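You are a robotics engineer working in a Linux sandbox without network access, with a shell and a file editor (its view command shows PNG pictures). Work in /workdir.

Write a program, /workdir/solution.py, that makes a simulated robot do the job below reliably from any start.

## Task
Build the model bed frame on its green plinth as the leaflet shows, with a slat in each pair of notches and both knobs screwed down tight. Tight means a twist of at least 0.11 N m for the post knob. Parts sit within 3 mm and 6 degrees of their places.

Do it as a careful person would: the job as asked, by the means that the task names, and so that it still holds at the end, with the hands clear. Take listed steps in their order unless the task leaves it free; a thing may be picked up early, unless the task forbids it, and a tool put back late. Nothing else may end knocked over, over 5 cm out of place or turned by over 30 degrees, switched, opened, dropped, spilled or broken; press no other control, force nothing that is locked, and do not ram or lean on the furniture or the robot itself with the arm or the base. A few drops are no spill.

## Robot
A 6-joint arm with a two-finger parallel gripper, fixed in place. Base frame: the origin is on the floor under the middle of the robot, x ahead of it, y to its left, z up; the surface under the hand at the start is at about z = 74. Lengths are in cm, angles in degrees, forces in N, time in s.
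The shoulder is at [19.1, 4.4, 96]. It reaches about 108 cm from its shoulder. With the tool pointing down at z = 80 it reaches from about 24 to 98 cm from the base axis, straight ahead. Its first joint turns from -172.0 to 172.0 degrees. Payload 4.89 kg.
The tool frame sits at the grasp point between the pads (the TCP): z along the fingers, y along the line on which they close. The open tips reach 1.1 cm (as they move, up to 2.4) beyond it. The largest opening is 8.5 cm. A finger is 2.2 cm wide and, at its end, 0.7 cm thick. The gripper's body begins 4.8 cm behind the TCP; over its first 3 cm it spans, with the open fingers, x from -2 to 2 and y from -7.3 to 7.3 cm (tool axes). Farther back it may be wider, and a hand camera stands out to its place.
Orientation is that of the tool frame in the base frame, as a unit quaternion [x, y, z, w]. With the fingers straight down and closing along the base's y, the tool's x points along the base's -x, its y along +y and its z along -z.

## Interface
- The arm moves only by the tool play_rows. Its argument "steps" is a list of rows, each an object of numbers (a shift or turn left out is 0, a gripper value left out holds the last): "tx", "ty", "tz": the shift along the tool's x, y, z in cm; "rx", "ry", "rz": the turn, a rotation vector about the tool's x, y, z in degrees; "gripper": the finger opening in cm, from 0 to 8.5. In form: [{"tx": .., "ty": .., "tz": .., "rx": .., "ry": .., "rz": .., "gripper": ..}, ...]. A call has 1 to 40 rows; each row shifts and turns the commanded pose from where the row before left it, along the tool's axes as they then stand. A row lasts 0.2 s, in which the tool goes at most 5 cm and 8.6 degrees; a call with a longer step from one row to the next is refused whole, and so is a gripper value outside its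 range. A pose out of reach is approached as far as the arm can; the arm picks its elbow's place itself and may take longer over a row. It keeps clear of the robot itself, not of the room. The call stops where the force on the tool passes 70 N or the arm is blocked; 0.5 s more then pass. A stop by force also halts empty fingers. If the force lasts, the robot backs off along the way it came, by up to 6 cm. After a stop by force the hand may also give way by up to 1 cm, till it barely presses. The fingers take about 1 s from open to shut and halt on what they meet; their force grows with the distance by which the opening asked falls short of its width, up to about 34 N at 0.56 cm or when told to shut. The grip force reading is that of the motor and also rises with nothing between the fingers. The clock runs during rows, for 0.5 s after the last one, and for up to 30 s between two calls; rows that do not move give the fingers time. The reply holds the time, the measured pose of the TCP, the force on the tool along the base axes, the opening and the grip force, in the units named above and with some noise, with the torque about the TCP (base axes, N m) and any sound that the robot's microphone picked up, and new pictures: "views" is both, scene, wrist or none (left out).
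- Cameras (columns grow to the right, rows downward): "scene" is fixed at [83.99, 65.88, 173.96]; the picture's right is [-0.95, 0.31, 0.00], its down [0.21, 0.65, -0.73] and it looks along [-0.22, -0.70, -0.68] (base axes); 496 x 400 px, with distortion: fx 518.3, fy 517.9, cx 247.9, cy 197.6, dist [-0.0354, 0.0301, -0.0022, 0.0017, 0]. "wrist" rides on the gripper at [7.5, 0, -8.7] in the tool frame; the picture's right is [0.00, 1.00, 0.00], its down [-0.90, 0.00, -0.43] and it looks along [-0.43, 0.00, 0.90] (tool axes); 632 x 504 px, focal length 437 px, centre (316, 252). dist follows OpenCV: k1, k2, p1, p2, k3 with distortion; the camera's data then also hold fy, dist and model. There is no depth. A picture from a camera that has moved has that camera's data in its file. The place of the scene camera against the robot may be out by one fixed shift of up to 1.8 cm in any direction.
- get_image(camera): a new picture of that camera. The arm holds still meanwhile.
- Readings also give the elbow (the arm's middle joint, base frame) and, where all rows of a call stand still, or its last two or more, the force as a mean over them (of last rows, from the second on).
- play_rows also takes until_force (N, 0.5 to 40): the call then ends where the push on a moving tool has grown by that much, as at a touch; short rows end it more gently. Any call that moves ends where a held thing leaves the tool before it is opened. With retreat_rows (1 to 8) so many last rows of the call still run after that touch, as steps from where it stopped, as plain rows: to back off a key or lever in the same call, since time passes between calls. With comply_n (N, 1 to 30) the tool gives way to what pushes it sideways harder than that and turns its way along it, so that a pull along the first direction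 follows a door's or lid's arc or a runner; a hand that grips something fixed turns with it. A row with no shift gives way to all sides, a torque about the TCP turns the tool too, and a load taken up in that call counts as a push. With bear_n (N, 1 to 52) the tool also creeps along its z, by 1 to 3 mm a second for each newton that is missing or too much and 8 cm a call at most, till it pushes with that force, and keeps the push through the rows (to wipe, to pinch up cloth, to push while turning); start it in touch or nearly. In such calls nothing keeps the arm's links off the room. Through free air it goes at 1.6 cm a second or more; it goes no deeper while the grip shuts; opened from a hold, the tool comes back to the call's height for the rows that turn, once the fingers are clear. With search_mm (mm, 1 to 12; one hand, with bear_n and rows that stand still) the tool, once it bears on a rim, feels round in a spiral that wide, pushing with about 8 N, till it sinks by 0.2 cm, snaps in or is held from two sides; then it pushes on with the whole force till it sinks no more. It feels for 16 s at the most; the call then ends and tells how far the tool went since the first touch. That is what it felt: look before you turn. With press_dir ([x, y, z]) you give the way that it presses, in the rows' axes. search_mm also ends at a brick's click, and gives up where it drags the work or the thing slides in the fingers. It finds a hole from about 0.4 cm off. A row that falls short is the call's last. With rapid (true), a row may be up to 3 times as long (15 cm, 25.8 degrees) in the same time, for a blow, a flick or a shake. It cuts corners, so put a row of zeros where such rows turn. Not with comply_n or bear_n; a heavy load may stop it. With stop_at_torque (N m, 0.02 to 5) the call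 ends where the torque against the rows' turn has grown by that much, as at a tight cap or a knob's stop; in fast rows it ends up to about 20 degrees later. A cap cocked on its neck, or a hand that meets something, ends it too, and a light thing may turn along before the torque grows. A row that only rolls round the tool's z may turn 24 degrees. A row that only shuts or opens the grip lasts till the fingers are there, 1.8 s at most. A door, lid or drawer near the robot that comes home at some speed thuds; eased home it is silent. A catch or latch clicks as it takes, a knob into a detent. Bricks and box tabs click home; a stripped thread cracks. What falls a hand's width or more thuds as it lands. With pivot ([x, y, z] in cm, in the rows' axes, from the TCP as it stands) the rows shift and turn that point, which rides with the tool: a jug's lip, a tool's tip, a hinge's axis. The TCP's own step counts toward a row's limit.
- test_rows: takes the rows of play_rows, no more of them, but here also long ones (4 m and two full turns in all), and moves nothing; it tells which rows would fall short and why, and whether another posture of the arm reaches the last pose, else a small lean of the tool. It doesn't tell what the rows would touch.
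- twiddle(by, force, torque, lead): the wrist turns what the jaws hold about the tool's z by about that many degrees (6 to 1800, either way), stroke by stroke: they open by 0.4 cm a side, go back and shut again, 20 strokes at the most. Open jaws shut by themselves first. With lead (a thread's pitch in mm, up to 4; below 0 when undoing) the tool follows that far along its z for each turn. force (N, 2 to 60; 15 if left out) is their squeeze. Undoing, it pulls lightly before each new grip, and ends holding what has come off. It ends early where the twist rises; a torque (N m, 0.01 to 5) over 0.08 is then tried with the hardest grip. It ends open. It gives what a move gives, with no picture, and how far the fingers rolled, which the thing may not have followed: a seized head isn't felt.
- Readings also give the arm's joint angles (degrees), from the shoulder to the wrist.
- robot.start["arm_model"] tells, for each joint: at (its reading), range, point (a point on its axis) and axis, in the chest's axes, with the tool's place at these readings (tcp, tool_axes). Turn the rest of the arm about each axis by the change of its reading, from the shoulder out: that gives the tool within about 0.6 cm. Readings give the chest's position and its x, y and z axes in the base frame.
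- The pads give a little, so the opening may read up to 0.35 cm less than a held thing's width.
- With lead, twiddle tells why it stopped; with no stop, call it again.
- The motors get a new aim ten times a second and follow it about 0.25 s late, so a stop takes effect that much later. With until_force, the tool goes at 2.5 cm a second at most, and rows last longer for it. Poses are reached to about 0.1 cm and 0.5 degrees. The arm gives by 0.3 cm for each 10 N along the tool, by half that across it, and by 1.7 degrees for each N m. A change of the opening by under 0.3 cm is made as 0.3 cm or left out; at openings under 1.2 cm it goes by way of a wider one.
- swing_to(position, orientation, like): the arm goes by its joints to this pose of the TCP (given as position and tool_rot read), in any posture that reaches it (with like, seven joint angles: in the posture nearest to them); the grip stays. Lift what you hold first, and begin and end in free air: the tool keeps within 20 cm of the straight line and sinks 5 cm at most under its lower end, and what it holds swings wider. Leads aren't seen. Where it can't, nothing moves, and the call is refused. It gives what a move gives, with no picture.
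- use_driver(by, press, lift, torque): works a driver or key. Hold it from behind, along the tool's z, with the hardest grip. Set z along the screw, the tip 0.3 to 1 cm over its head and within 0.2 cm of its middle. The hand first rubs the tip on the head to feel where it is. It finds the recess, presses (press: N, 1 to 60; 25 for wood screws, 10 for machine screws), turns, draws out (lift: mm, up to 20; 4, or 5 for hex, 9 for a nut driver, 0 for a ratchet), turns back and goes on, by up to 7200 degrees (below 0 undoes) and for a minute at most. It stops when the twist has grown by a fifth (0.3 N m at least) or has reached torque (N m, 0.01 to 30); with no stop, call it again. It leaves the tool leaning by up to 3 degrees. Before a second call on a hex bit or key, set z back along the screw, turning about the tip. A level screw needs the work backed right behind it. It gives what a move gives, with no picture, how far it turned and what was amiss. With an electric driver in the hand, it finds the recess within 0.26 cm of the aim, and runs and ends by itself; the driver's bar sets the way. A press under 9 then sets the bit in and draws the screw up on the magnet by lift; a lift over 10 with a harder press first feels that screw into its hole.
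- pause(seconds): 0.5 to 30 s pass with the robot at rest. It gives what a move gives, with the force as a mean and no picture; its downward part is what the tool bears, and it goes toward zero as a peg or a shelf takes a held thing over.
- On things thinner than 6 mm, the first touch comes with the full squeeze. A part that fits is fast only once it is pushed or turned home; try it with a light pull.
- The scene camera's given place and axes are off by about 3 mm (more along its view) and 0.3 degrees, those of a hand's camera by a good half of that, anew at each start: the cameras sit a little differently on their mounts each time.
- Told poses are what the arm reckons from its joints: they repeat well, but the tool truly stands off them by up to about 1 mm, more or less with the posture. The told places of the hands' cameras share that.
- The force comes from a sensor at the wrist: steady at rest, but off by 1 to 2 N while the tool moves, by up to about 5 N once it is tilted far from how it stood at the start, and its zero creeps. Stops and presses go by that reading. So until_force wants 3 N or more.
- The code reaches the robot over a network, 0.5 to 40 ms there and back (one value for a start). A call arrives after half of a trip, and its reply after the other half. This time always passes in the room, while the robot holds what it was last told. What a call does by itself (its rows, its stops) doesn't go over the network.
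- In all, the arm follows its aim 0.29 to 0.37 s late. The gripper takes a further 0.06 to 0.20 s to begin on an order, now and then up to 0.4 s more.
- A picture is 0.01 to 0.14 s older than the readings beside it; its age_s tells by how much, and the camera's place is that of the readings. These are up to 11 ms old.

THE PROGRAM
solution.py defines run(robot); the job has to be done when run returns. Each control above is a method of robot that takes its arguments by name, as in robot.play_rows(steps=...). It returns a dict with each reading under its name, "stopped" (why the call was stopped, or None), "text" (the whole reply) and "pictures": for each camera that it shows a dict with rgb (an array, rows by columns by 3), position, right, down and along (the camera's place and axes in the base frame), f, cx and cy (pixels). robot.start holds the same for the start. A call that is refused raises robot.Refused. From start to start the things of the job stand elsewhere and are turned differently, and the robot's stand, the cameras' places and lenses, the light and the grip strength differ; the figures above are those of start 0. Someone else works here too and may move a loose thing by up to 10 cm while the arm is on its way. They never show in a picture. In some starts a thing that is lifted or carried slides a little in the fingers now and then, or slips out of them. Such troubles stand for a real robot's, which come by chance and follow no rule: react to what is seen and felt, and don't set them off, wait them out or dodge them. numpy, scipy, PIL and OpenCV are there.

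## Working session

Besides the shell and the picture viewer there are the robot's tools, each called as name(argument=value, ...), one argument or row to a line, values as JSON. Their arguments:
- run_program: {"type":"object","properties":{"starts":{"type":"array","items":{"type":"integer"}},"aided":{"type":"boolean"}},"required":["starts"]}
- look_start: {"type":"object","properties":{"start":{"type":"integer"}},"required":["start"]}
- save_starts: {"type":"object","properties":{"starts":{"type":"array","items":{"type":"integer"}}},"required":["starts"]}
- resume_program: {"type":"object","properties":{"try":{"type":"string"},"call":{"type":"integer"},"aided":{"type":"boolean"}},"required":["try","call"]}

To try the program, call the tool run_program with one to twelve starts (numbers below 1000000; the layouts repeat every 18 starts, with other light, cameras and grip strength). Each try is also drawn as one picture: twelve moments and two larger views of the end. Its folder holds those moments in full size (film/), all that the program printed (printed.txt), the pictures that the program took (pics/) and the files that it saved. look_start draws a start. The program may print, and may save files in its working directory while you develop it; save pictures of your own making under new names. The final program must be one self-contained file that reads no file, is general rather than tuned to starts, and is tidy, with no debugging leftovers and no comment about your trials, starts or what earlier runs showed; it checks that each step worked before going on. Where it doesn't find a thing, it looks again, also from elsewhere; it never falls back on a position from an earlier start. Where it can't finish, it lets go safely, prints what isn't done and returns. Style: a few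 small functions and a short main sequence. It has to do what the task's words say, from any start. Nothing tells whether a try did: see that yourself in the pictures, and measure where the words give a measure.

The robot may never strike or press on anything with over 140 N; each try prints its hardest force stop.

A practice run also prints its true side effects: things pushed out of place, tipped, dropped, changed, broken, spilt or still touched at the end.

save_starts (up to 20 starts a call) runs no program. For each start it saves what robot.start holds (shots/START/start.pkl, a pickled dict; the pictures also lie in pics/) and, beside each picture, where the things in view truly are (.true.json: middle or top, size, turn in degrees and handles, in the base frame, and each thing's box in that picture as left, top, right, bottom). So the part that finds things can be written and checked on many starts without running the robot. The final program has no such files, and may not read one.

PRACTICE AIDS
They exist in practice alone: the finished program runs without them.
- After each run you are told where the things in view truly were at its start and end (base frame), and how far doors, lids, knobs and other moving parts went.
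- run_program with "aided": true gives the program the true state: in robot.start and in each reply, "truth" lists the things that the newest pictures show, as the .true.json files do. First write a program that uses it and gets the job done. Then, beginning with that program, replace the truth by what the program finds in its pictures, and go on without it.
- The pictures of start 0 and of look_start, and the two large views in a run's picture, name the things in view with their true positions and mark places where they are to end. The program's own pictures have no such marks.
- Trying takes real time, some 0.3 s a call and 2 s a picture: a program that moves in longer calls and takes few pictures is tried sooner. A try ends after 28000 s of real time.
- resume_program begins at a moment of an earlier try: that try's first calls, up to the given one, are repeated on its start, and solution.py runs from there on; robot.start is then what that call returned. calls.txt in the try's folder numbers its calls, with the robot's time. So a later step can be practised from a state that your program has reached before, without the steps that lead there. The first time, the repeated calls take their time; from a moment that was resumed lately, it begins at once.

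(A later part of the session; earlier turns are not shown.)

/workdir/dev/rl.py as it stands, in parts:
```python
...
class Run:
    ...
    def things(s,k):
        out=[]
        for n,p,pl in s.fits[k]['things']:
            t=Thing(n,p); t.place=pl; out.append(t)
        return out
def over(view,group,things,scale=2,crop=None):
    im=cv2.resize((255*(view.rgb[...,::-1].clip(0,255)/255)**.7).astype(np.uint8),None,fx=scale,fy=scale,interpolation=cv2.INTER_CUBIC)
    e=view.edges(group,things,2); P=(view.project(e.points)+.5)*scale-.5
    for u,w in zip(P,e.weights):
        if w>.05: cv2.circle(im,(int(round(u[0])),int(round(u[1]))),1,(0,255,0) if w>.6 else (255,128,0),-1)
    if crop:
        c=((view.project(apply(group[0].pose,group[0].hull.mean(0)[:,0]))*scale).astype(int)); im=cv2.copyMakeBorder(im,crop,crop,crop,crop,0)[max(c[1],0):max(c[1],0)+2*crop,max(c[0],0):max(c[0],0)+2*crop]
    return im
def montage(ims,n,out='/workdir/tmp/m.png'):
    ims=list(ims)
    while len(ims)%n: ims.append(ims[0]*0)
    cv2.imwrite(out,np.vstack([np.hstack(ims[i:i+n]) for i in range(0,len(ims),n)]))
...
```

```bash
cd /workdir; cat dev/f_plan.py dev/g_hand.py dev/h_main.py
```

```text
# ------------------------------------------------------------------ planning

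# Where a part is gripped: its middle and width across the jaws, the height of the finger tips, the best
# and the widest offset toward the camera's end; then what carries it, and how deep it is let down there.
Kind = namedtuple("Kind", "middle width tips offset span carrier depth")
KINDS = {
    "headboard": Kind(0, 0.8, 9.0, 3, 5, "plinth", 0.8),
    "footboard": Kind(0, 0.8, 4.3, 3, 5, "plinth", 0.8),
    "rail": Kind(0.45, 1.7, 0.4, 0, 9, "board", 4.2),
    "beam": Kind(0, 1.2, 0.3, 4.5, 7.5, "board", 4.2),
    "slat": Kind(0, 1.6, 0.2, 1, 6.5, "rail", 1.8),
    "knob": Kind(0, 2.5, 0.9, 0, 0, "headboard", 0.5),
}
THREAD, TIGHT = 0.6, 0.17
STEPS = [("headboard", pose((-12.5, 0, 1), -90 * Z)), ("footboard", pose((12.5, 0, 1), 90 * Z)),
         ("rail", pose((0, -8, 4))), ("rail", pose((0, 8, 4), 180 * Z)), ("beam", pose((0, 0, 3.6))),
         *[("slat", pose((x, 0, 5.2), 90 * Z)) for x in NOTCHES],
         *[("knob", pose((-12.5, 8 * side, 13.5 + THREAD))) for side in SIDES]]
Plan = namedtuple("Plan", "pick grasp goal")


@lru_cache
def grasps(name):
    """Ways to hold a part: the cost, and the tool's pose in the part's frame before and after the jaws shut.
    The two differ where the hand leans across a tall part, which the pads then turn in line with them."""
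    kind, found = KINDS[name], []
    offsets = [x for x in kind.offset + 1.5 * np.arange(-8, 8) if abs(x) <= kind.span]
    yaws, leans = (range(0, 360, 30), [0]) if name == "knob" else ((0, 180), (0, -7, 7, -14, 14))
    for yaw, offset, tilt, lean in product(yaws, offsets, range(-42, 43, 6), leans):
        height = kind.tips + np.radians(1.1 * abs(tilt) + (kind.width / 2 + 0.8) * abs(lean))
        tips = pose((0, kind.middle, height))
        hand = pointing_down(0 * Z, yaw) @ pose(offset * X, tilt * Y) @ pose(-2.4 * Z)
        cost = abs(tilt) / 8 + abs(offset - kind.offset) / 2 + abs(lean) / 1.5
        pick = tips @ pose(turn=lean * X) @ hand
        found.append((cost, pick, pick if name == "slat" else tips @ hand))
    return found


def stances(name, seat):
    """The poses in which a part may be let go on its seat, each with its cost.
    A slat may lean with one edge in the notches, to keep the hand off the headboard."""
    yaws = {"knob": range(0, 360, 30), "slat": (0, 180), "beam": (0, 180)}.get(name, [0])
    found = [(0, seat)]
    for side, lean in product(SIDES, (12, 15, 18, 21) if name == "slat" else ()):
        found.append((lean / 2, seat @ pose((0, 0.72 * side, 0.2), -lean * side * X) @ pose(-0.8 * side * Y)))
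    return [(cost, stance @ pose(turn=yaw * Z)) for (cost, stance), yaw in product(found, yaws)]


def strain(bench, part, T, opening):
    """What it costs to have the tool here at work on the part; infinite where it can't be."""
    others, hand = bench.besides(part), hand_skin(opening)
    if not (reachable(T) and reachable(raised(T, 2))) or apply(T, hand)[:, 2].min() < TABLE:
        return np.inf
    gap = room_for(T, opening, others)
    if gap < 0.15 or room_for(raised(T, 4), opening, others) < 0.15 or overhang(T, hand, bench.walls).any():
        return np.inf
    return max(0, 1 - gap) + max(0, abs(roll_of(T)) - 130) / 80 + max(0, stretch(T) - ARM + 2.5)


def plan(bench, part, goals):
    """The cheapest way to take the part where it is and bring it to one of its goals, or None."""
    width, best, limit = KINDS[part.name].width, None, np.inf
    for cost, pick, grasp in sorted(grasps(part.name), key=lambda way: way[0]):
        if cost < limit:
            cost += strain(bench, part, part.pose @ pick, width + 1.2)
        for extra, goal in goals:
            if cost + extra < limit:
                total = cost + extra + strain(bench, part, goal @ grasp, width + 0.5)
                if total < limit:
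                    best, limit = Plan(pick, grasp, goal), total
    return best


def free_spots(bench, part):
    """Poses on the table, well within reach, where the part would have room all round; each with its cost."""
    spots = []
    for radius, azimuth, turn in product(range(55, 86, 6), range(-90, 30, 5), (0, 90, 180, 270)):
        spot = pose(radius * heading(azimuth) + TABLE * Z, (azimuth + turn) * Z)
        points = apply(spot, skin(part.boxes, 2))
        if beyond(bench.table, points).max() < -5 and (gap := clearance(points, bench.besides(part), 7)) > 2.5:
            spots.append((7 - gap + norm(spot[:3, 3] - part.position) / 15, spot))
    return sorted(spots, key=lambda spot: spot[0])[:24]


# ------------------------------------------------------------------ the work bench

class Bench:
    """The arm, and what it knows of the things round it. The plinth comes first in the bed."""

    def __init__(self, robot):
        self.arm, self.bed, self.loose, self.fixed = Arm(robot), [], [], []
        self.held, self.grip = None, np.eye(4)
        self.table = self.walls = np.zeros((0, 4))

    @property
    def things(self):
        return self.bed + self.loose + self.fixed

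    def besides(self, part):
        return [thing for thing in self.things if thing is not part]

    def hold(self, part):
        self.held, self.grip = part, inv(self.arm.tool) @ part.pose

    def carry(self, way, **options):
        """Moves the arm and the part that it holds; returns whether they touched something."""
        stopped, part = self.arm.follow(way, **options), self.held
        if part:
            part.pose = self.arm.tool @ self.grip
            if self.arm.width < KINDS[part.name].width - 0.5 or "left the tool" in (stopped or ""):
                self.held = None
                self.loose.remove(part)
                raise Trouble(f"the {part.name} slipped out")
        if stopped and not options:
            raise Trouble(f"the arm was stopped: {stopped}")
        return bool(stopped)

    def move(self, *goals, step=2.5, **options):
        return self.carry(through([self.arm.tool, *goals], step), **options)

    def load(self):
        return apply(self.grip, skin(self.held.boxes)) if self.held else np.zeros((1, 3))

    def can_bring(self, goal):
        """Whether the part can be brought to the goal the way it is held, if only just."""
        T, opening = goal @ inv(self.grip), round(self.arm.width + 0.4, 1)
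        return (stretch(T) < ARM and abs(roll_of(T)) < 174 and room_for(T, opening, self.besides(self.held)) > -0.2
                and (overhang(T, hand_skin(opening), self.walls) < 1).all())

    def within_bounds(self, T):
        """The pose, shifted off the walls and into reach."""
        points = np.vstack([hand_skin(round(self.arm.width, 1)), self.load()])
        return drawn_in(pose(-overhang(T, points, self.walls) @ self.walls[:, :3]) @ T)

    def lift_for(self, T):
        """By how much a pose has to be raised for the hand and its load to pass over everything."""
        others, opening, load = self.besides(self.held), round(self.arm.width, 1), self.load()
        for lift in range(45):
            above = self.within_bounds(raised(T, lift))
            if clearance(apply(above, load), others, room_for(above, opening, others)) > (1.2 if self.held else 2):
                return lift
        raise Trouble("there is no clear way")

    def travel(self, goal):
        """Goes to the goal over what is in the way; a load is carried no higher than it takes."""
        level = (min if self.held else max)(self.arm.tool[2, 3], goal[2, 3])
        start, end = (raised(T, level - T[2, 3]) for T in (self.arm.tool, goal))
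        line = [start] + between(start, end, 2.5)
        lifts, count = np.array([self.lift_for(T) for T in line]), np.arange(len(line))
        lifts = (lifts - 1.5 * (abs(count - count[:, None]) - 2).clip(0)).max(1)
        way = [self.within_bounds(raised(T, lift)) for T, lift in zip(line, lifts)]
        self.move(way[0], *way, way[-1], goal, step=3)

    def look_from(self, T):
        self.travel(self.within_bounds(raised(T, self.lift_for(T))))
        return self.arm.look()

    def seat(self, name, place):
        """Where a part belongs, as the things that carry its two ends really stand."""
        ends = []
        for end in SIDES:
            point = apply(place, end * X * BOXES[name][:, 1, 0].max())
            carrier = min((thing for thing in self.bed if KINDS[name].carrier in thing.name),
                          key=lambda thing: norm(thing.place[:3, 3] - point))
            ends.append(apply(carrier.pose @ inv(carrier.place), point))
        return pose(np.mean(ends, 0), bearing(ends[1] - ends[0]) * Z)

    def watch_bed(self, views):
        if fit(self.bed, views, self.things, WHOLE_BED) < 0.45:
            raise Trouble("the bed isn't where it was")


# ------------------------------------------------------------------ looking round

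def overlook(bench, target, ahead, height=42):
    """A picture from high up with the target near its middle."""
    return bench.look_from(pointing_down(target - 10 * heading(ahead) + height * Z, ahead))


def find_plinth(bench):
    """Looks round from high up for the plinth's green, then at it. A bed that has been moved follows it."""
    high, views = np.r_[bench.arm.tool[:2, 3], TABLE + 42], []
    for turns in ((0, -60, 60), (120, 170, -120)):
        views += [bench.look_from(pointing_down(high, bearing(high) + turn)) for turn in turns]
        for turn in (-20, 20):
            score, green = next(candidates("plinth", views, [], 0))
            views += [overlook(bench, green[:3, 3], bearing(green[:3, 3]) + turn)] if score > 0.25 else []
        if plinth := find("plinth", views, []):
            bench.bed = bench.bed or [plinth]
            was = inv(bench.bed[0].pose)
            change = max((plinth.pose @ pose(turn=yaw * Z) @ was for yaw in (0, 180)), key=np.trace)
            for thing in bench.bed:
                thing.pose = change @ thing.pose
            return
    raise Trouble("the plinth isn't in sight")


def bed_is_there(bench):
    views = [overlook(bench, plinth.position, bearing(plinth.position), 30) for plinth in bench.bed[:1]]
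    return bool(views) and fit(bench.bed, views, bench.bed, ROUGHLY) > 0.6


def map_table(bench, turn):
    """Looks round from over the plinth, for the camera's mount, the leaflet, the table's edges and the walls."""
    arm, plinth = bench.arm, bench.bed[0]
    ahead = bearing(plinth.position) + turn
    views = [bench.look_from(pointing_down(plinth.position + 42 * Z, ahead + yaw) @ pose(turn=-18 * Y))
             for yaw in (-80, 0, 80)]
    close = [bench.look_from(pointing_down(plinth.position + height * Z, ahead + yaw))
             for yaw, height in ((125, 24), (35, 20), (-55, 24), (-145, 20))]
    fit(bench.bed, close, bench.bed, ROUGHLY)
    if len(bench.bed) == 1 and calibrate(arm, plinth, close) < 0.75:
        raise Trouble("the plinth isn't where it was")
    bench.watch_bed(close)
    if not (leaflet := find("leaflet", views + close, bench.bed)):
        raise Trouble("the leaflet isn't in sight")
    bench.fixed, bench.table = [leaflet], table_edges(views + close, [leaflet])
    bench.walls = bench.table[beyond(bench.table, BASE) < 0] - (0, 0, 0, 1)
    return views + close


def sweep(bench, turn):
    """Pictures all along the table, taken from its front."""
    front, plinth = max(bench.table, key=lambda edge: beyond(edge[None], BASE)[0]), bench.bed[0]
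    middle = plinth.position - front[:3] * (beyond(front[None], plinth.position) + 22)
    return [overlook(bench, middle + along * np.cross(front[:3], Z), bearing(-front) + turn, 38)
            for along in (-36, -14, 14, 36)]


def find_parts(bench, views):
    """Makes the list of loose parts anew; returns whether all are there."""
    bench.loose = [part for part in bench.loose
                   if part.position[2] > TABLE + 0.5 and fit([part], views, bench.things, ASKEW) > 0.65]
    for name, count in Counter(name for name, _ in STEPS).items():
        for _ in range(count - sum(thing.name == name for thing in bench.things)):
            if part := find(name, views, bench.things, (0, 1.8, 6.2)):
                bench.loose.append(part)
    return len(bench.bed + bench.loose) > len(STEPS)


def survey(bench, turn):
    """Finds everything afresh; where a part is missing, it looks again from other sides."""
    bench.travel(bench.within_bounds(pointing_down([*bench.arm.tool[:2, 3], TABLE + 42], bearing(bench.arm.tool[:3, 3]))))
    bench.arm.grip(8.5)
    if not bed_is_there(bench):
        find_plinth(bench)
    views = map_table(bench, turn)
    for more in (0, 50, -50):
        views += sweep(bench, turn + more)
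        if find_parts(bench, views):
            return


# ------------------------------------------------------------------ handling

def take(bench, part, goals):
    """Looks at the part from close by, grips it for the way to one of its goals and lifts it a little."""
    arm, width = bench.arm, KINDS[part.name].width
    arm.grip(width + 1.2)
    view = bench.look_from(raised(part.pose @ plan(bench, part, goals).pick, 11))
    if fit([part], [view], bench.things, ROUGHLY) < 0.5 or not (way := plan(bench, part, goals)):
        raise Trouble(f"the {part.name} isn't where it was")
    pick = part.pose @ way.pick
    bench.travel(raised(pick, 4))
    if bench.move(pick, step=0.5, until_force=5):
        raise Trouble(f"the fingers met something at the {part.name}")
    slack = (inv(pick) @ arm.tool)[:3, 3] * (1, 0, 1)
    arm.grip(0)
    if abs(arm.width - width + 0.1) > 0.35:
        raise Trouble(f"the {part.name} isn't in the fingers")
    part.pose = arm.tool @ inv(way.grasp @ pose(slack))
    bench.hold(part)
    bench.move(raised(arm.tool, 1.5), step=1)
    return way


def line_up(bench, place, stance, attempt):
    """Carries the part over its seat and lines it up by sight; returns the height that it has to reach."""
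    arm, part = bench.arm, bench.held
    kind, aside = KINDS[part.name], bench.bed[0].pose[:3, :3] @ ((0.8, 0, 0), (1.2, 0.6, 0.6), (0.5, -0.6, 1))[attempt]
    bench.travel(pose(aside + (kind.depth + 1.5) * Z) @ bench.seat(part.name, place) @ stance @ inv(bench.grip))
    view = arm.look()
    if fit_either(part, [view], bench.things, AS_GRIPPED, SLID, 0.03 if attempt else 0.12) < 0.4:
        raise Trouble(f"the {part.name} has shifted in the fingers")
    bench.hold(part)
    bench.watch_bed([view])
    goal = bench.seat(part.name, place) @ stance
    if not bench.can_bring(goal):
        raise Trouble(f"the {part.name} can't be put in as it is held")
    gate = raised(goal, kind.depth + 0.5) @ inv(bench.grip)
    bench.move(gate, step=1)
    arm.settle(gate)
    return goal[2, 3]


def let_down(bench, height):
    """Lowers the part till it bears, and on a rim feels round for the opening; returns whether it went in."""
    arm, part = bench.arm, bench.held
    bench.move(raised(arm.tool, height - 0.4 - (arm.tool @ bench.grip)[2, 3]), step=0.2, until_force=7)
    for radius in (0.12, 0.22):
        if part.position[2] > height + 0.25:
            circle = [pose(radius * heading(a)) @ arm.tool for a in range(0, 361, 45)] + [arm.tool] * 3
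            bench.carry(circle, bear_n=5, press_dir=list(-arm.tool[2, :3]))
    return part.position[2] < height + 0.25


def let_go(bench):
    """Opens the fingers a little and draws them off upward."""
    arm = bench.arm
    arm.grip(min(arm.width + 0.6, 8.5))
    bench.held = None
    bench.move(drawn_in(raised(arm.tool, 2)), drawn_in(raised(arm.tool, 7)), step=2)


def set_down(bench, spot):
    part = bench.held
    bench.travel(raised(spot, 1.5) @ inv(bench.grip))
    bench.move(raised(spot, -1) @ inv(bench.grip), step=0.15, until_force=3)
    let_go(bench)
    part.pose = pose([*part.position[:2], TABLE], bearing(part.pose[:3, 0]) * Z)


def choose(bench, name, goals):
    """The nearest loose part of that name which can go straight to a goal; else one is first brought nearer."""
    parts = sorted((part for part in bench.loose if part.name == name), key=lambda part: norm(part.position))
    for part in parts:
        if plan(bench, part, goals):
            return part
    for part in parts:
        if plan(bench, part, spots := free_spots(bench, part)):
            way = take(bench, part, spots)
            set_down(bench, way.goal)
            if plan(bench, part, goals):
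                return part
    raise Trouble(f"no {name} is in sight that can be put in")


def put_in(bench, name, place):
    """Takes a part of that name and leaves it on its seat."""
    seat = bench.seat(name, place)
    part = choose(bench, name, stances(name, seat))
    stance = inv(seat) @ take(bench, part, stances(name, seat)).goal
    if not any(let_down(bench, line_up(bench, place, stance, attempt)) for attempt in range(3)):
        raise Trouble(f"the {name} doesn't go in")
    let_go(bench)
    return part


def tighten(bench, knob, place):
    """Turns the knob down its thread till the twist holds at the set torque."""
    arm, ahead = bench.arm, bearing(knob.position)
    arm.grip(3.6)
    view = bench.look_from(pointing_down(knob.position + 12 * Z, ahead))
    bench.watch_bed([view])
    if fit([knob], [view], bench.things, ROUGHLY) < 0.45 or not sits(knob, bench.seat("knob", place)):
        raise Trouble("the knob isn't on its stud")
    above = pointing_down(bench.seat("knob", place)[:3, 3] + 6.3 * Z, ahead)
    bench.move(above)
    arm.settle(above)
    if bench.move(raised(arm.tool, -3), step=0.4, until_force=5):
        raise Trouble("the fingers met something at the knob")
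    for _ in range(6):
        stopped = arm.read(arm.robot.twiddle(by=1200, force=15, torque=TIGHT, lead=1))
        if "torque asked for" in (stopped or "") and arm.reply["fingers rolled"] < 15:
            return let_go(bench)
    raise Trouble("the knob doesn't get tight")


def sits(part, seat):
    """Whether the part is over its seat, with no corner higher than it should be."""
    tops = [apply(where, skin(part.boxes, 30))[:, 2] for where in (part.pose, seat)]
    return norm((part.pose - seat)[:2, 3]) < 0.5 and (tops[0] - tops[1]).max() < 0.3


def confirm(bench, part, place):
    """Checks from two sides that the part sits in its place, and notes how each part of the bed stands."""
    part.pose = bench.seat(part.name, place)
    views = [bench.look_from(pointing_down(part.position + 13 * Z, bearing(side * part.pose[:3, 1]))) for side in SIDES]
    bench.watch_bed(views)
    for thing in bench.bed:
        fit([thing], views, bench.things, SEATED)
    seat = part.pose = bench.seat(part.name, place)
    if fit_either(part, views, bench.things, SEATED, ASKEW, 0.1) < 0.45 or not sits(part, seat):
        raise Trouble(f"the {part.name} doesn't sit in its place")


def free_hand(bench):
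    """Sets down what the hand holds, and lifts the hand clear."""
    part = bench.held
    for _, spot in free_spots(bench, part) if part else ():
        if bench.can_bring(spot):
            return set_down(bench, spot)
    if part:
        bench.move(raised(bench.arm.tool, TABLE - 1 - part.position[2]), step=0.3, until_force=3)
    let_go(bench)


# ------------------------------------------------------------------ the job

def build(bench):
    """Does the leaflet's steps that are still to do. The head is the plinth's end nearer to the robot."""
    plinth = bench.bed[0]
    if len(bench.bed) == 1 and plinth.pose[:3, 0] @ (plinth.position - BASE) < 0:
        plinth.pose = plinth.pose @ pose(turn=180 * Z)
    for name, place in STEPS[len(bench.bed) - 1:]:
        there = [part for part in bench.loose if part.name == name and sits(part, bench.seat(name, place))]
        part = there[0] if there else put_in(bench, name, place)
        if name == "knob":
            tighten(bench, part, place)
            place = raised(place, -THREAD)
        confirm(bench, part, place)
        part.place = place
        bench.loose.remove(part)
        bench.bed.append(part)


def run(robot):
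    bench = Bench(robot)
    for turn in 3 * (0, 20, -20, 10):
        try:
            free_hand(bench)
            survey(bench, turn)
            build(bench)
            break
        except (Trouble, robot.Refused) as trouble:
            print(f"Trouble: {trouble}.")
    with suppress(Trouble, robot.Refused):
        free_hand(bench)
    left = [name for name, _ in STEPS[len(bench.bed[1:]):]]
    print(f"Not done: {', '.join(left)}." if left else "The bed is built.")
```

```bash
cd /workdir; cat dev/z_dev.py dev/rl.py dev/util.py dev/ed.py dev/sum.sh; cat py; ls runs | tail -20; cat tmp/f1.py; nproc
```

```text
import time, pickle, sys
np.set_printoptions(precision=2, suppress=True, linewidth=200)
NAMES={'model plinth':'plinth','model headboard':'headboard','model footboard':'footboard','side rail':'rail','center beam':'beam','bed slat':'slat','post knob':'knob','bed frame leaflet':'leaflet'}
DEV=dict(truth=[],n=0,bench=None,looks=[],fits=[])
def log(*a,level=1):
    line=' '.join(str(x) for x in ('%6.1f'%DEV['bench'].arm.reply['time'] if DEV['bench'] else '',*a))
    open('log.txt','a').write(('  ' if level==1 else '# ')+line+'\n')
def diff(A,B):
    D=inv(A)@B; return '%s %s'%(D[:3,3],np.round(turn_of(D),1))
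def against_truth(part):
    c=[t for t in DEV['truth'] if NAMES.get(t['name'])==part.name]
    if not c: return ''
    mid=apply(part.pose,part.hull.mean(0)[:,0]); t=min(c,key=lambda t:norm(t['centre']-mid))
    y=t['yaw']+{'headboard':-90,'footboard':-90,'slat':90}.get(part.name,0)
    return 'truth %s yaw %.1f tilt %s'%((t['centre']-mid)@part.pose[:3,:3],(y-bearing(part.pose[:3,0])+90)%180-90,t['tilt'])
class Spy:
    def __init__(s,robot): s.r=robot; s.start=robot.start; s.Refused=robot.Refused; DEV['truth']=robot.start.get('truth',[])
    def __getattr__(s,k):
        def call(**kw):
            o=getattr(s.r,k)(**kw)
            if k=='get_image': DEV['truth']=o.get('truth',[]); DEV['pic']={a:b for a,b in list(o['pictures'].values())[0].items() if a!='rgb'}
            if k=='twiddle': log('   twiddle',o['fingers rolled'],o['stopped'],o['position'],o['wrist_force'])
            if k=='play_rows' and o['stopped'] and 'as much as was asked' not in o['stopped']: log('   STOP',o['position'],o['stopped'][:90])
            return o
        return call
def wrap(where,name,after=None,before=None):
    f=where[name] if isinstance(where,dict) else getattr(where,name)
    def g(*a,**k):
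        c=before(*a,**k) if before else None
        r=f(*a,**k)
        if after: after(r,c,*a,**k)
        return r
    if isinstance(where,dict): where[name]=g
    else: setattr(where,name,g)
G=globals()
def state(things): return [(t.name,t.pose,t.place) for t in things]
def _init(r,c,b,robot): DEV['bench']=b
wrap(Bench,'__init__',_init)
def _look(v,c,arm):
    v.n=len(DEV['looks']); DEV['looks'].append(dict(pic=DEV['pic'],tool=arm.tool,width=arm.width,mount=arm.mount,truth=DEV['truth'],time=arm.reply['time'],why=[sys._getframe(k).f_code.co_name for k in (2,3,4)]))
wrap(Arm,'look',_look)
def _fit0(group,views,things,spread): return group[0].pose,state(things),[sys._getframe(k).f_code.co_name for k in (2,3,4)]
def _fit(q,c,group,views,things,spread):
    kind=[k for k in ('SPOTTED','ROUGHLY','ASKEW','AS_GRIPPED','SLID','WHOLE_BED','SEATED') if G[k] is spread][0]
    DEV['fits'].append(dict(q=q,kind=kind,why=c[2],views=[v.n for v in views],things=c[1],group=[things.index(t) for t in group],after=group[0].pose,mount=DEV['bench'].arm.mount))
    if c[2][0] not in ('find','confirm'):
        log('   fit',c[2][1] if c[2][0] in('watch_bed','fit_either') else c[2][0],group[0].name,kind,'v%d q%.2f'%(views[-1].n,q),diff(c[0],group[0].pose),against_truth(group[0]) if len(group)==1 and len(views)<3 else '',level=2)
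wrap(G,'fit',_fit,_fit0)
wrap(G,'find',lambda r,c,name,views,*a: log('   find',name,'NONE' if r is None else '%s %.0f'%(r.position,bearing(r.pose[:3,0])),level=1 if r is None else 2))
wrap(G,'calibrate',lambda r,c,arm,*a: log('calibrate %.2f'%r,diff(MOUNT,arm.mount)))
wrap(G,'survey',lambda r,c,b,turn: log('survey',len(b.bed),len(b.loose),(-b.table[:,3]).round(1)))
wrap(G,'put_in',None,lambda b,name,place: log(name))
wrap(G,'set_down',None,lambda b,spot: log('   SET DOWN',spot[:3,3]))
wrap(G,'let_down',lambda r,c,b,h: log('   down %.2f'%(b.held.position[2]-h),'' if r else 'NOT IN',level=2 if r else 1))
wrap(Bench,'carry',lambda r,c,b,way,**k: 'bear_n' in k and log('   WIGGLE %.2f'%(b.held.position[2]-c)),lambda b,way,**k: b.held and b.held.position[2])
_print=print
def print(*a): _print(*a); log(*a)
_run=run
def run(robot):
    t0=time.time()
    try: _run(Spy(robot))
    finally:
        log('real %.0f s cpu %.0f'%(time.time()-t0,time.process_time())); pickle.dump((DEV['looks'],DEV['fits']),open('state.pkl','wb'))
import sys; sys.path.insert(0,'/workdir/dev')
from util import *
import cv2
class Run:
    def __init__(s,name):
        s.dir=glob.glob('/workdir/runs/'+name)[0]
        s.looks,s.fits=pickle.load(open(s.dir+'/state.pkl','rb'))
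        s.files=sorted(glob.glob(s.dir+'/pics/*_wrist.png'))[1:]
        s.arm=FakeArm(); s.arm.mount=s.looks[-1]['mount']; s.cache={}
    def view(s,i):
        if i not in s.cache:
            l=s.looks[i]; s.arm.tool,s.arm.width=l['tool'],l['width']
            s.cache[i]=View(dict(l['pic'],rgb=cv2.imread(s.files[i])[...,::-1]),s.arm)
        return s.cache[i]
    def views(s,why,upto=999): return [s.view(i) for i,l in enumerate(s.looks[:upto]) if set(why.split())&set(l['why'])]
    def truth(s,upto=20):
        tr=[]
        for l in s.looks[:upto]:
            for t in l['truth']:
                if t['name'] in NAMES and not any(t['name']==u['name'] and np.allclose(t['centre'],u['centre'],atol=.3) for u in tr): tr.append(t)
        return [truth_thing(t) for t in tr]
    def things(s,k):
        out=[]
        for n,p,pl in s.fits[k]['things']:
            t=Thing(n,p); t.place=pl; out.append(t)
        return out
def over(view,group,things,scale=2,crop=None):
    im=cv2.resize((255*(view.rgb[...,::-1].clip(0,255)/255)**.7).astype(np.uint8),None,fx=scale,fy=scale,interpolation=cv2.INTER_CUBIC)
    e=view.edges(group,things,2); P=(view.project(e.points)+.5)*scale-.5
    for u,w in zip(P,e.weights):
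        if w>.05: cv2.circle(im,(int(round(u[0])),int(round(u[1]))),1,(0,255,0) if w>.6 else (255,128,0),-1)
    if crop:
        c=((view.project(apply(group[0].pose,group[0].hull.mean(0)[:,0]))*scale).astype(int)); im=cv2.copyMakeBorder(im,crop,crop,crop,crop,0)[max(c[1],0):max(c[1],0)+2*crop,max(c[0],0):max(c[0],0)+2*crop]
    return im
def montage(ims,n,out='/workdir/tmp/m.png'):
    ims=list(ims)
    while len(ims)%n: ims.append(ims[0]*0)
    cv2.imwrite(out,np.vstack([np.hstack(ims[i:i+n]) for i in range(0,len(ims),n)]))
def bench_of(r,k,table=None):
    b=Bench.__new__(Bench); th=r.things(k)
    b.arm=r.arm; b.held=None; b.grip=np.eye(4)
    b.bed=[th[0]]+[t for t in th[1:] if not np.allclose(t.place,np.eye(4))]
    b.fixed=[t for t in th if t.name=='leaflet']; b.loose=[t for t in th if t not in b.bed+b.fixed]
    m=r.arm.mount; V=r.views('map_table',20)[:7]
    b.table=table_edges(V,b.fixed); b.walls=b.table[beyond(b.table,BASE)<0]-(0,0,0,1)
    return b
def why(b,part,T,opening):
    others,hand=b.besides(part),hand_skin(opening)
    return 'str %.1f roll %.0f z %.2f gap %s up %.2f over %s'%(stretch(raised(T,2)),roll_of(T),apply(T,hand)[:,2].min()-74,{o.name:round(float(g),2) for o in others if (g:=room_for(T,opening,[o]))<.6},room_for(raised(T,4),opening,others),overhang(T,hand,b.walls))
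import sys,pickle,glob,time,types
import numpy as np
np.set_printoptions(precision=3,suppress=True,linewidth=180)
def lib(*names):
    src=''.join(open(f).read() for f in sorted(glob.glob('/workdir/dev/[a-h]_*.py')))
    m=types.ModuleType('lib'); exec(compile(src,'lib','exec'),m.__dict__); return m
L=lib(); globals().update({k:v for k,v in L.__dict__.items() if not k.startswith('__')})
NAMES={'model plinth':'plinth','model headboard':'headboard','model footboard':'footboard','side rail':'rail','center beam':'beam','bed slat':'slat','post knob':'knob','bed frame leaflet':'leaflet'}
def truth_thing(t):
    k=NAMES[t['name']]; y=t['yaw']+{'headboard':-90,'footboard':-90,'slat':90}.get(k,0)
    return Thing(k,pose([*t['centre'][:2],74],y*Z)@pose([0,-{'headboard':.7,'footboard':.7,'rail':.45}.get(k,0),0]))
class FakeArm:
    def __init__(s): s.mount=MOUNT
def load(i):
    V=pickle.load(open(f'/workdir/data/survey{i}.pkl','rb')); arm=FakeArm(); views=[]
    for v in V:
        arm.tool,arm.width=v['tool'],v['width']; views.append(View(v['pic'],arm))
    tr=[]
    for v in V:
        for t in v['truth']:
            if not any(t['name']==u['name'] and t['centre']==u['centre'] for u in tr): tr.append(t)
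    return arm,views,[truth_thing(t) for t in tr]
def overlay(view,things,scale=1,blockers=None):
    im=cv2.resize(view.rgb[...,::-1].clip(0,255).astype(np.uint8),None,fx=scale,fy=scale,interpolation=cv2.INTER_CUBIC)
    for t in things:
        P=apply(t.pose,EDGES[t.name][:,0]); P=P[view.sees(P,blockers or things)]
        for u in (view.project(P)+.5)*scale-.5: im[int(round(u[1])),int(round(u[0]))]=(0,255,0)
    return im
def sub(p,old,new):
    p='/workdir/dev/'+p; s=open(p).read(); assert s.count(old)==1,(p,old,s.count(old)); open(p,'w').write(s.replace(old,new))
def cut(p,a,b):
    s=open('/workdir/dev/'+p).read(); i=s.index(a); return s[i:s.index(b,i)] if b else s[i:]
cd /workdir
for d in runs/$1_*; do echo "== ${d#runs/}"; grep -v '^#' $d/log.txt | grep -v "twiddle\|calibrate\|survey 1 13" | awk '{ if (NF==2 && $2 ~ /^(headboard|footboard|rail|beam|slat|knob)$/) {n++; last=$2"#"n; next} $1=int($1); if(last!=""){printf "[%s] ", last; last=""} print }' | cut -c1-130 | head -${2:-30}; done
#!/bin/sh
OMP_NUM_THREADS=1 PYTHONPATH=/workdir/dev:$PYTHONPATH exec python "$@"
021_start39
021_start42
021_start43
021_start44
021_start46
021_start47
021_start48
021_start49
021_start50
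021_start51
022_start55
022_start56
022_start57
022_start59
022_start60
022_start61
022_start62
022_start64
022_start65
022_start66
from rl import *
import util
L=util.L
def top_inset(a,dz):
    E=np.array(box_edges(BOXES['beam']))
    top=E[:,0,2]>1.599
    E[top,0]-=a*1.414*E[top,2]*(1,1,0); E[top,0,2]+=dz
    return E
def rim(a,bottom):
    E=np.array(box_edges(np.array([box(12-a,.6-a,(0,1.6))]),0.2)); top=E[E[:,0,2]>1.599]*[[1],[1],[0]]
    E=np.array(box_edges(BOXES['beam']))
    return np.vstack([top,E[(E[:,0,2]<.001)&(abs(E[:,1,0])>.5)]]) if bottom else top
variants={'rim.06':rim(.06,0),'rim.06b':rim(.06,1),'rim.075':rim(.075,0),'rim.045':rim(.045,0)}
cases=[]
for d in sorted(glob.glob('/workdir/runs/02[01]_*')):
    r=Run(d.split('/')[-1])
    if '020' in d:
        for k,f in enumerate(r.fits):
            if len(f['group'])==1 and f['things'][f['group'][0]][0]=='beam' and f['kind'] in('ROUGHLY','AS_GRIPPED','SEATED') and f['why'][0]!='find' and (f['kind']!='SEATED' or f['why'][0]=='fit_either'):
                tr=[t for t in r.looks[f['views'][0]]['truth'] if t['name']=='center beam'][0]
                if tr['tilt']<2: cases.append((f['kind'],r,k,tr))
    V=r.views('map_table',40)[-7:]+r.views('find_parts',40)[:4] if '021' in d else [r.view(i) for i in range(4,15)]
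    cases.append(('survey',r,V,r.truth(15)))
for nm,E in variants.items():
    L.EDGES['beam']=E; res={}
    for kind,r,k,tr in cases:
        if kind=='survey':
            th=r.truth(15); part=[t for t in th if t.name=='beam'][0]; p0=part.pose.copy(); q=fit([part],k,th,ROUGHLY); e=(inv(part.pose)@p0)[:2,3]
        else:
            f=r.fits[k]; th=r.things(k); part=th[f['group'][0]]; q=fit([part],[r.view(i) for i in f['views']],th,globals()[kind]); e=((tr['centre']-apply(part.pose,.8*Z))@part.pose[:3,:3])[:2]
        res.setdefault(kind,[]).append([q,*e])
    print(nm)
    for kind,a in res.items(): a=np.array(a); print('  ',kind,len(a),'q min %.2f mean %.2f'%(a[:,0].min(),a[:,0].mean()),'mean',a[:,1:].mean(0),'rms',np.sqrt((a[:,1:]**2).mean(0)))
2
```

```bash
cd /workdir; for s in 55 60 61 62; do echo == $s; awk '/ beam$/{f=1} / slat$/{f=0} f' runs/022_start$s/log.txt | grep -v "find \|WHOLE_BED" | head -14 | cut -c1-190; done
```

```text
== 55
   418.8 beam
#  430.6    fit take beam ROUGHLY v45 q1.00 [ 0.02  0.04 -0.  ] [-0.   0.   0.3] truth [0.04 0.02 0.  ] yaw -0.3 tilt 0
#  444.5    fit line_up beam AS_GRIPPED v46 q0.82 [0.01 0.04 0.  ] [-0.   0.   0.1] truth [-0.01 -0.09 -0.04] yaw 0.0 tilt 1
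#  444.5    fit line_up beam SLID v46 q0.96 [0.02 0.01 0.66] [-0.   0.1  0.1] truth [-0.01 -0.06 -0.7 ] yaw 0.0 tilt 1
   454.5    WIGGLE -0.00
   457.5    WIGGLE -0.01
   457.5    down 0.59 NOT IN
#  460.0    fit line_up beam AS_GRIPPED v47 q0.99 [-0. -0. -0.] [ 0. -0.  0.] truth [ 0.03 -0.02 -0.65] yaw -0.5 tilt 0
#  460.0    fit line_up beam SLID v47 q0.99 [ 0.01 -0.    0.05] [-0.  -0.5  0. ] truth [ 0.02 -0.02 -0.7 ] yaw -0.5 tilt 0
   470.6    WIGGLE -0.00
   473.6    WIGGLE 0.02
   473.6    down 0.61 NOT IN
#  476.1    fit line_up beam AS_GRIPPED v48 q0.99 [-0.04  0.    0.  ] [-0.  0.  0.] truth [ 0.   -0.02 -0.65] yaw -0.6 tilt 0
#  476.1    fit line_up beam SLID v48 q0.99 [-0.07  0.    0.02] [ 0.  -0.1  0. ] truth [ 0.03 -0.02 -0.67] yaw -0.6 tilt 0
== 60
   304.8 beam
#  310.7    fit take beam ROUGHLY v32 q0.94 [ 0.11 -0.    0.  ] [-0.   0.   0.1] truth [ 0.04 -0.04  0.  ] yaw -0.3 tilt 0
   315.2 Trouble: the fingers met something at the beam.
#  330.1    fit bed_is_there plinth ROUGHLY v33 q0.78 [ 0.06  0.02 -0.  ] [-0.  0. -0.] 
#  366.5    fit map_table plinth ROUGHLY v40 q0.81 [-0.05 -0.01 -0.  ] [-0.  0.  0.] 
   393.1 survey 5 9 [ 78.  -46.2  42.3 117.3]
   393.1 beam
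#  411.5    fit take beam ROUGHLY v45 q0.93 [ 0.06 -0.02  0.  ] [ 0.   0.  -0.2] truth [0.07 0.01 0.  ] yaw 0.3 tilt 0
#  426.2    fit line_up beam AS_GRIPPED v46 q0.76 [ 0.03 -0.06  0.  ] [ 0.  -0.   0.1] truth [-0.01 -0.02 -0.01] yaw 0.4 tilt 0
#  426.2    fit line_up beam SLID v46 q0.98 [ 0.04 -0.01  0.73] [0.  0.1 0.1] truth [-0.02 -0.07 -0.74] yaw 0.4 tilt 0
   437.1    WIGGLE 0.00
   440.2    WIGGLE 0.00
   440.2    down 0.86 NOT IN
#  442.8    fit line_up beam AS_GRIPPED v47 q0.98 [0.05 0.01 0.  ] [ 0.  -0.  -0.1] truth [-0.1  -0.04 -0.77] yaw 0.0 tilt 1
== 61
   305.6 beam
#  319.2    fit take beam ROUGHLY v32 q0.91 [ 0.03 -0.01 -0.  ] [-0.  -0.   0.2] truth [0.05 0.01 0.  ] yaw -0.5 tilt 0
#  336.3    fit line_up beam AS_GRIPPED v33 q0.82 [-0.04  0.05 -0.  ] [-0.  -0.   0.1] truth [ 0.17 -0.03  0.02] yaw -0.0 tilt 0
#  336.3    fit line_up beam SLID v33 q0.97 [-0.04  0.01  0.67] [ 0.  -0.4  0.1] truth [ 0.17  0.01 -0.65] yaw -0.0 tilt 0
   346.0    WIGGLE -0.01
   349.0    WIGGLE 0.00
   349.0    down 0.68 NOT IN
#  351.5    fit line_up beam AS_GRIPPED v34 q0.97 [ 0.    0.01 -0.  ] [-0.   0.   0.1] truth [ 0.08 -0.03 -0.64] yaw -0.1 tilt 0
#  351.5    fit line_up beam SLID v34 q0.97 [-0.    0.01 -0.01] [-0.   0.1  0.1] truth [ 0.08 -0.03 -0.63] yaw -0.1 tilt 0
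   362.8    WIGGLE 0.00
   365.8    WIGGLE -0.00
   365.8    down 0.70 NOT IN
#  368.3    fit line_up beam AS_GRIPPED v35 q0.97 [ 0.   -0.01  0.  ] [ 0.   0.  -0.1] truth [ 0.14  0.02 -0.62] yaw -0.3 tilt 0
#  368.3    fit line_up beam SLID v35 q0.92 [-0.43 -0.    0.03] [-0.  -0.2 -0.1] truth [ 0.57  0.02 -0.65] yaw -0.3 tilt 0
== 62
   300.4 beam
#  313.6    fit take beam ROUGHLY v32 q1.00 [ 0.03 -0.05 -0.  ] [-0.  -0.  -0.1] truth [ 0.05 -0.02 -0.  ] yaw -0.3 tilt 0
#  329.0    fit line_up beam AS_GRIPPED v33 q0.63 [0.11 0.01 0.  ] [ 0.  -0.  -0.3] truth [-0.03  0.03 -0.25] yaw -0.1 tilt 2
#  329.0    fit line_up beam SLID v33 q0.98 [-0.1  -0.02  0.47] [ 0.   1.9 -0.2] truth [ 0.17  0.06 -0.71] yaw -0.2 tilt 2
   340.3    WIGGLE -0.01
   343.4    WIGGLE 0.00
   343.4    down 0.82 NOT IN
#  345.9    fit line_up beam AS_GRIPPED v34 q0.95 [-0.03 -0.02 -0.  ] [ 0.  -0.  -0.1] truth [ 0.19  0.02 -0.9 ] yaw 0.6 tilt 0
#  345.9    fit line_up beam SLID v34 q0.95 [-0.3  -0.01 -0.16] [ 0.   0.1 -0.1] truth [ 0.46  0.01 -0.73] yaw 0.6 tilt 0
   356.9    WIGGLE -0.07
   360.0    WIGGLE -0.17
   360.0    down 0.78 NOT IN
#  362.5    fit line_up beam AS_GRIPPED v35 q0.99 [-0.05  0.02 -0.  ] [ 0.  -0.   0.2] truth [ 0.26 -0.01 -0.72] yaw -0.1 tilt 1
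#  362.5    fit line_up beam SLID v35 q0.99 [-0.01  0.02  0.03] [-0.  -0.6  0.2] truth [ 0.23 -0.01 -0.75] yaw -0.1 tilt 1
```

```bash
cd /workdir; cat > tmp/h1.py <<'E'
from rl import *
ims=[]
for run,v in (('022_start60',46),('022_start61',33)):
    r=Run(run)
    ks=[k for k,f in enumerate(r.fits) if f['views']==[v] and f['kind'] in('AS_GRIPPED','SLID')]
    view=r.view(v)
    raw=cv2.resize((255*(view.rgb[...,::-1].clip(0,255)/255)**.7).astype(np.uint8),None,fx=3,fy=3,interpolation=cv2.INTER_CUBIC)
    row=[raw]
    for k in ks:
        th=r.things(k); p=th[r.fits[k]['group'][0]]; p.pose=r.fits[k]['after']
        row.append(over(view,[p],th,3))
    ims+=[im[:1300,750:1150] for im in row]
montage(ims,6)
E
./py tmp/h1.py
```

```text
(no output)
```

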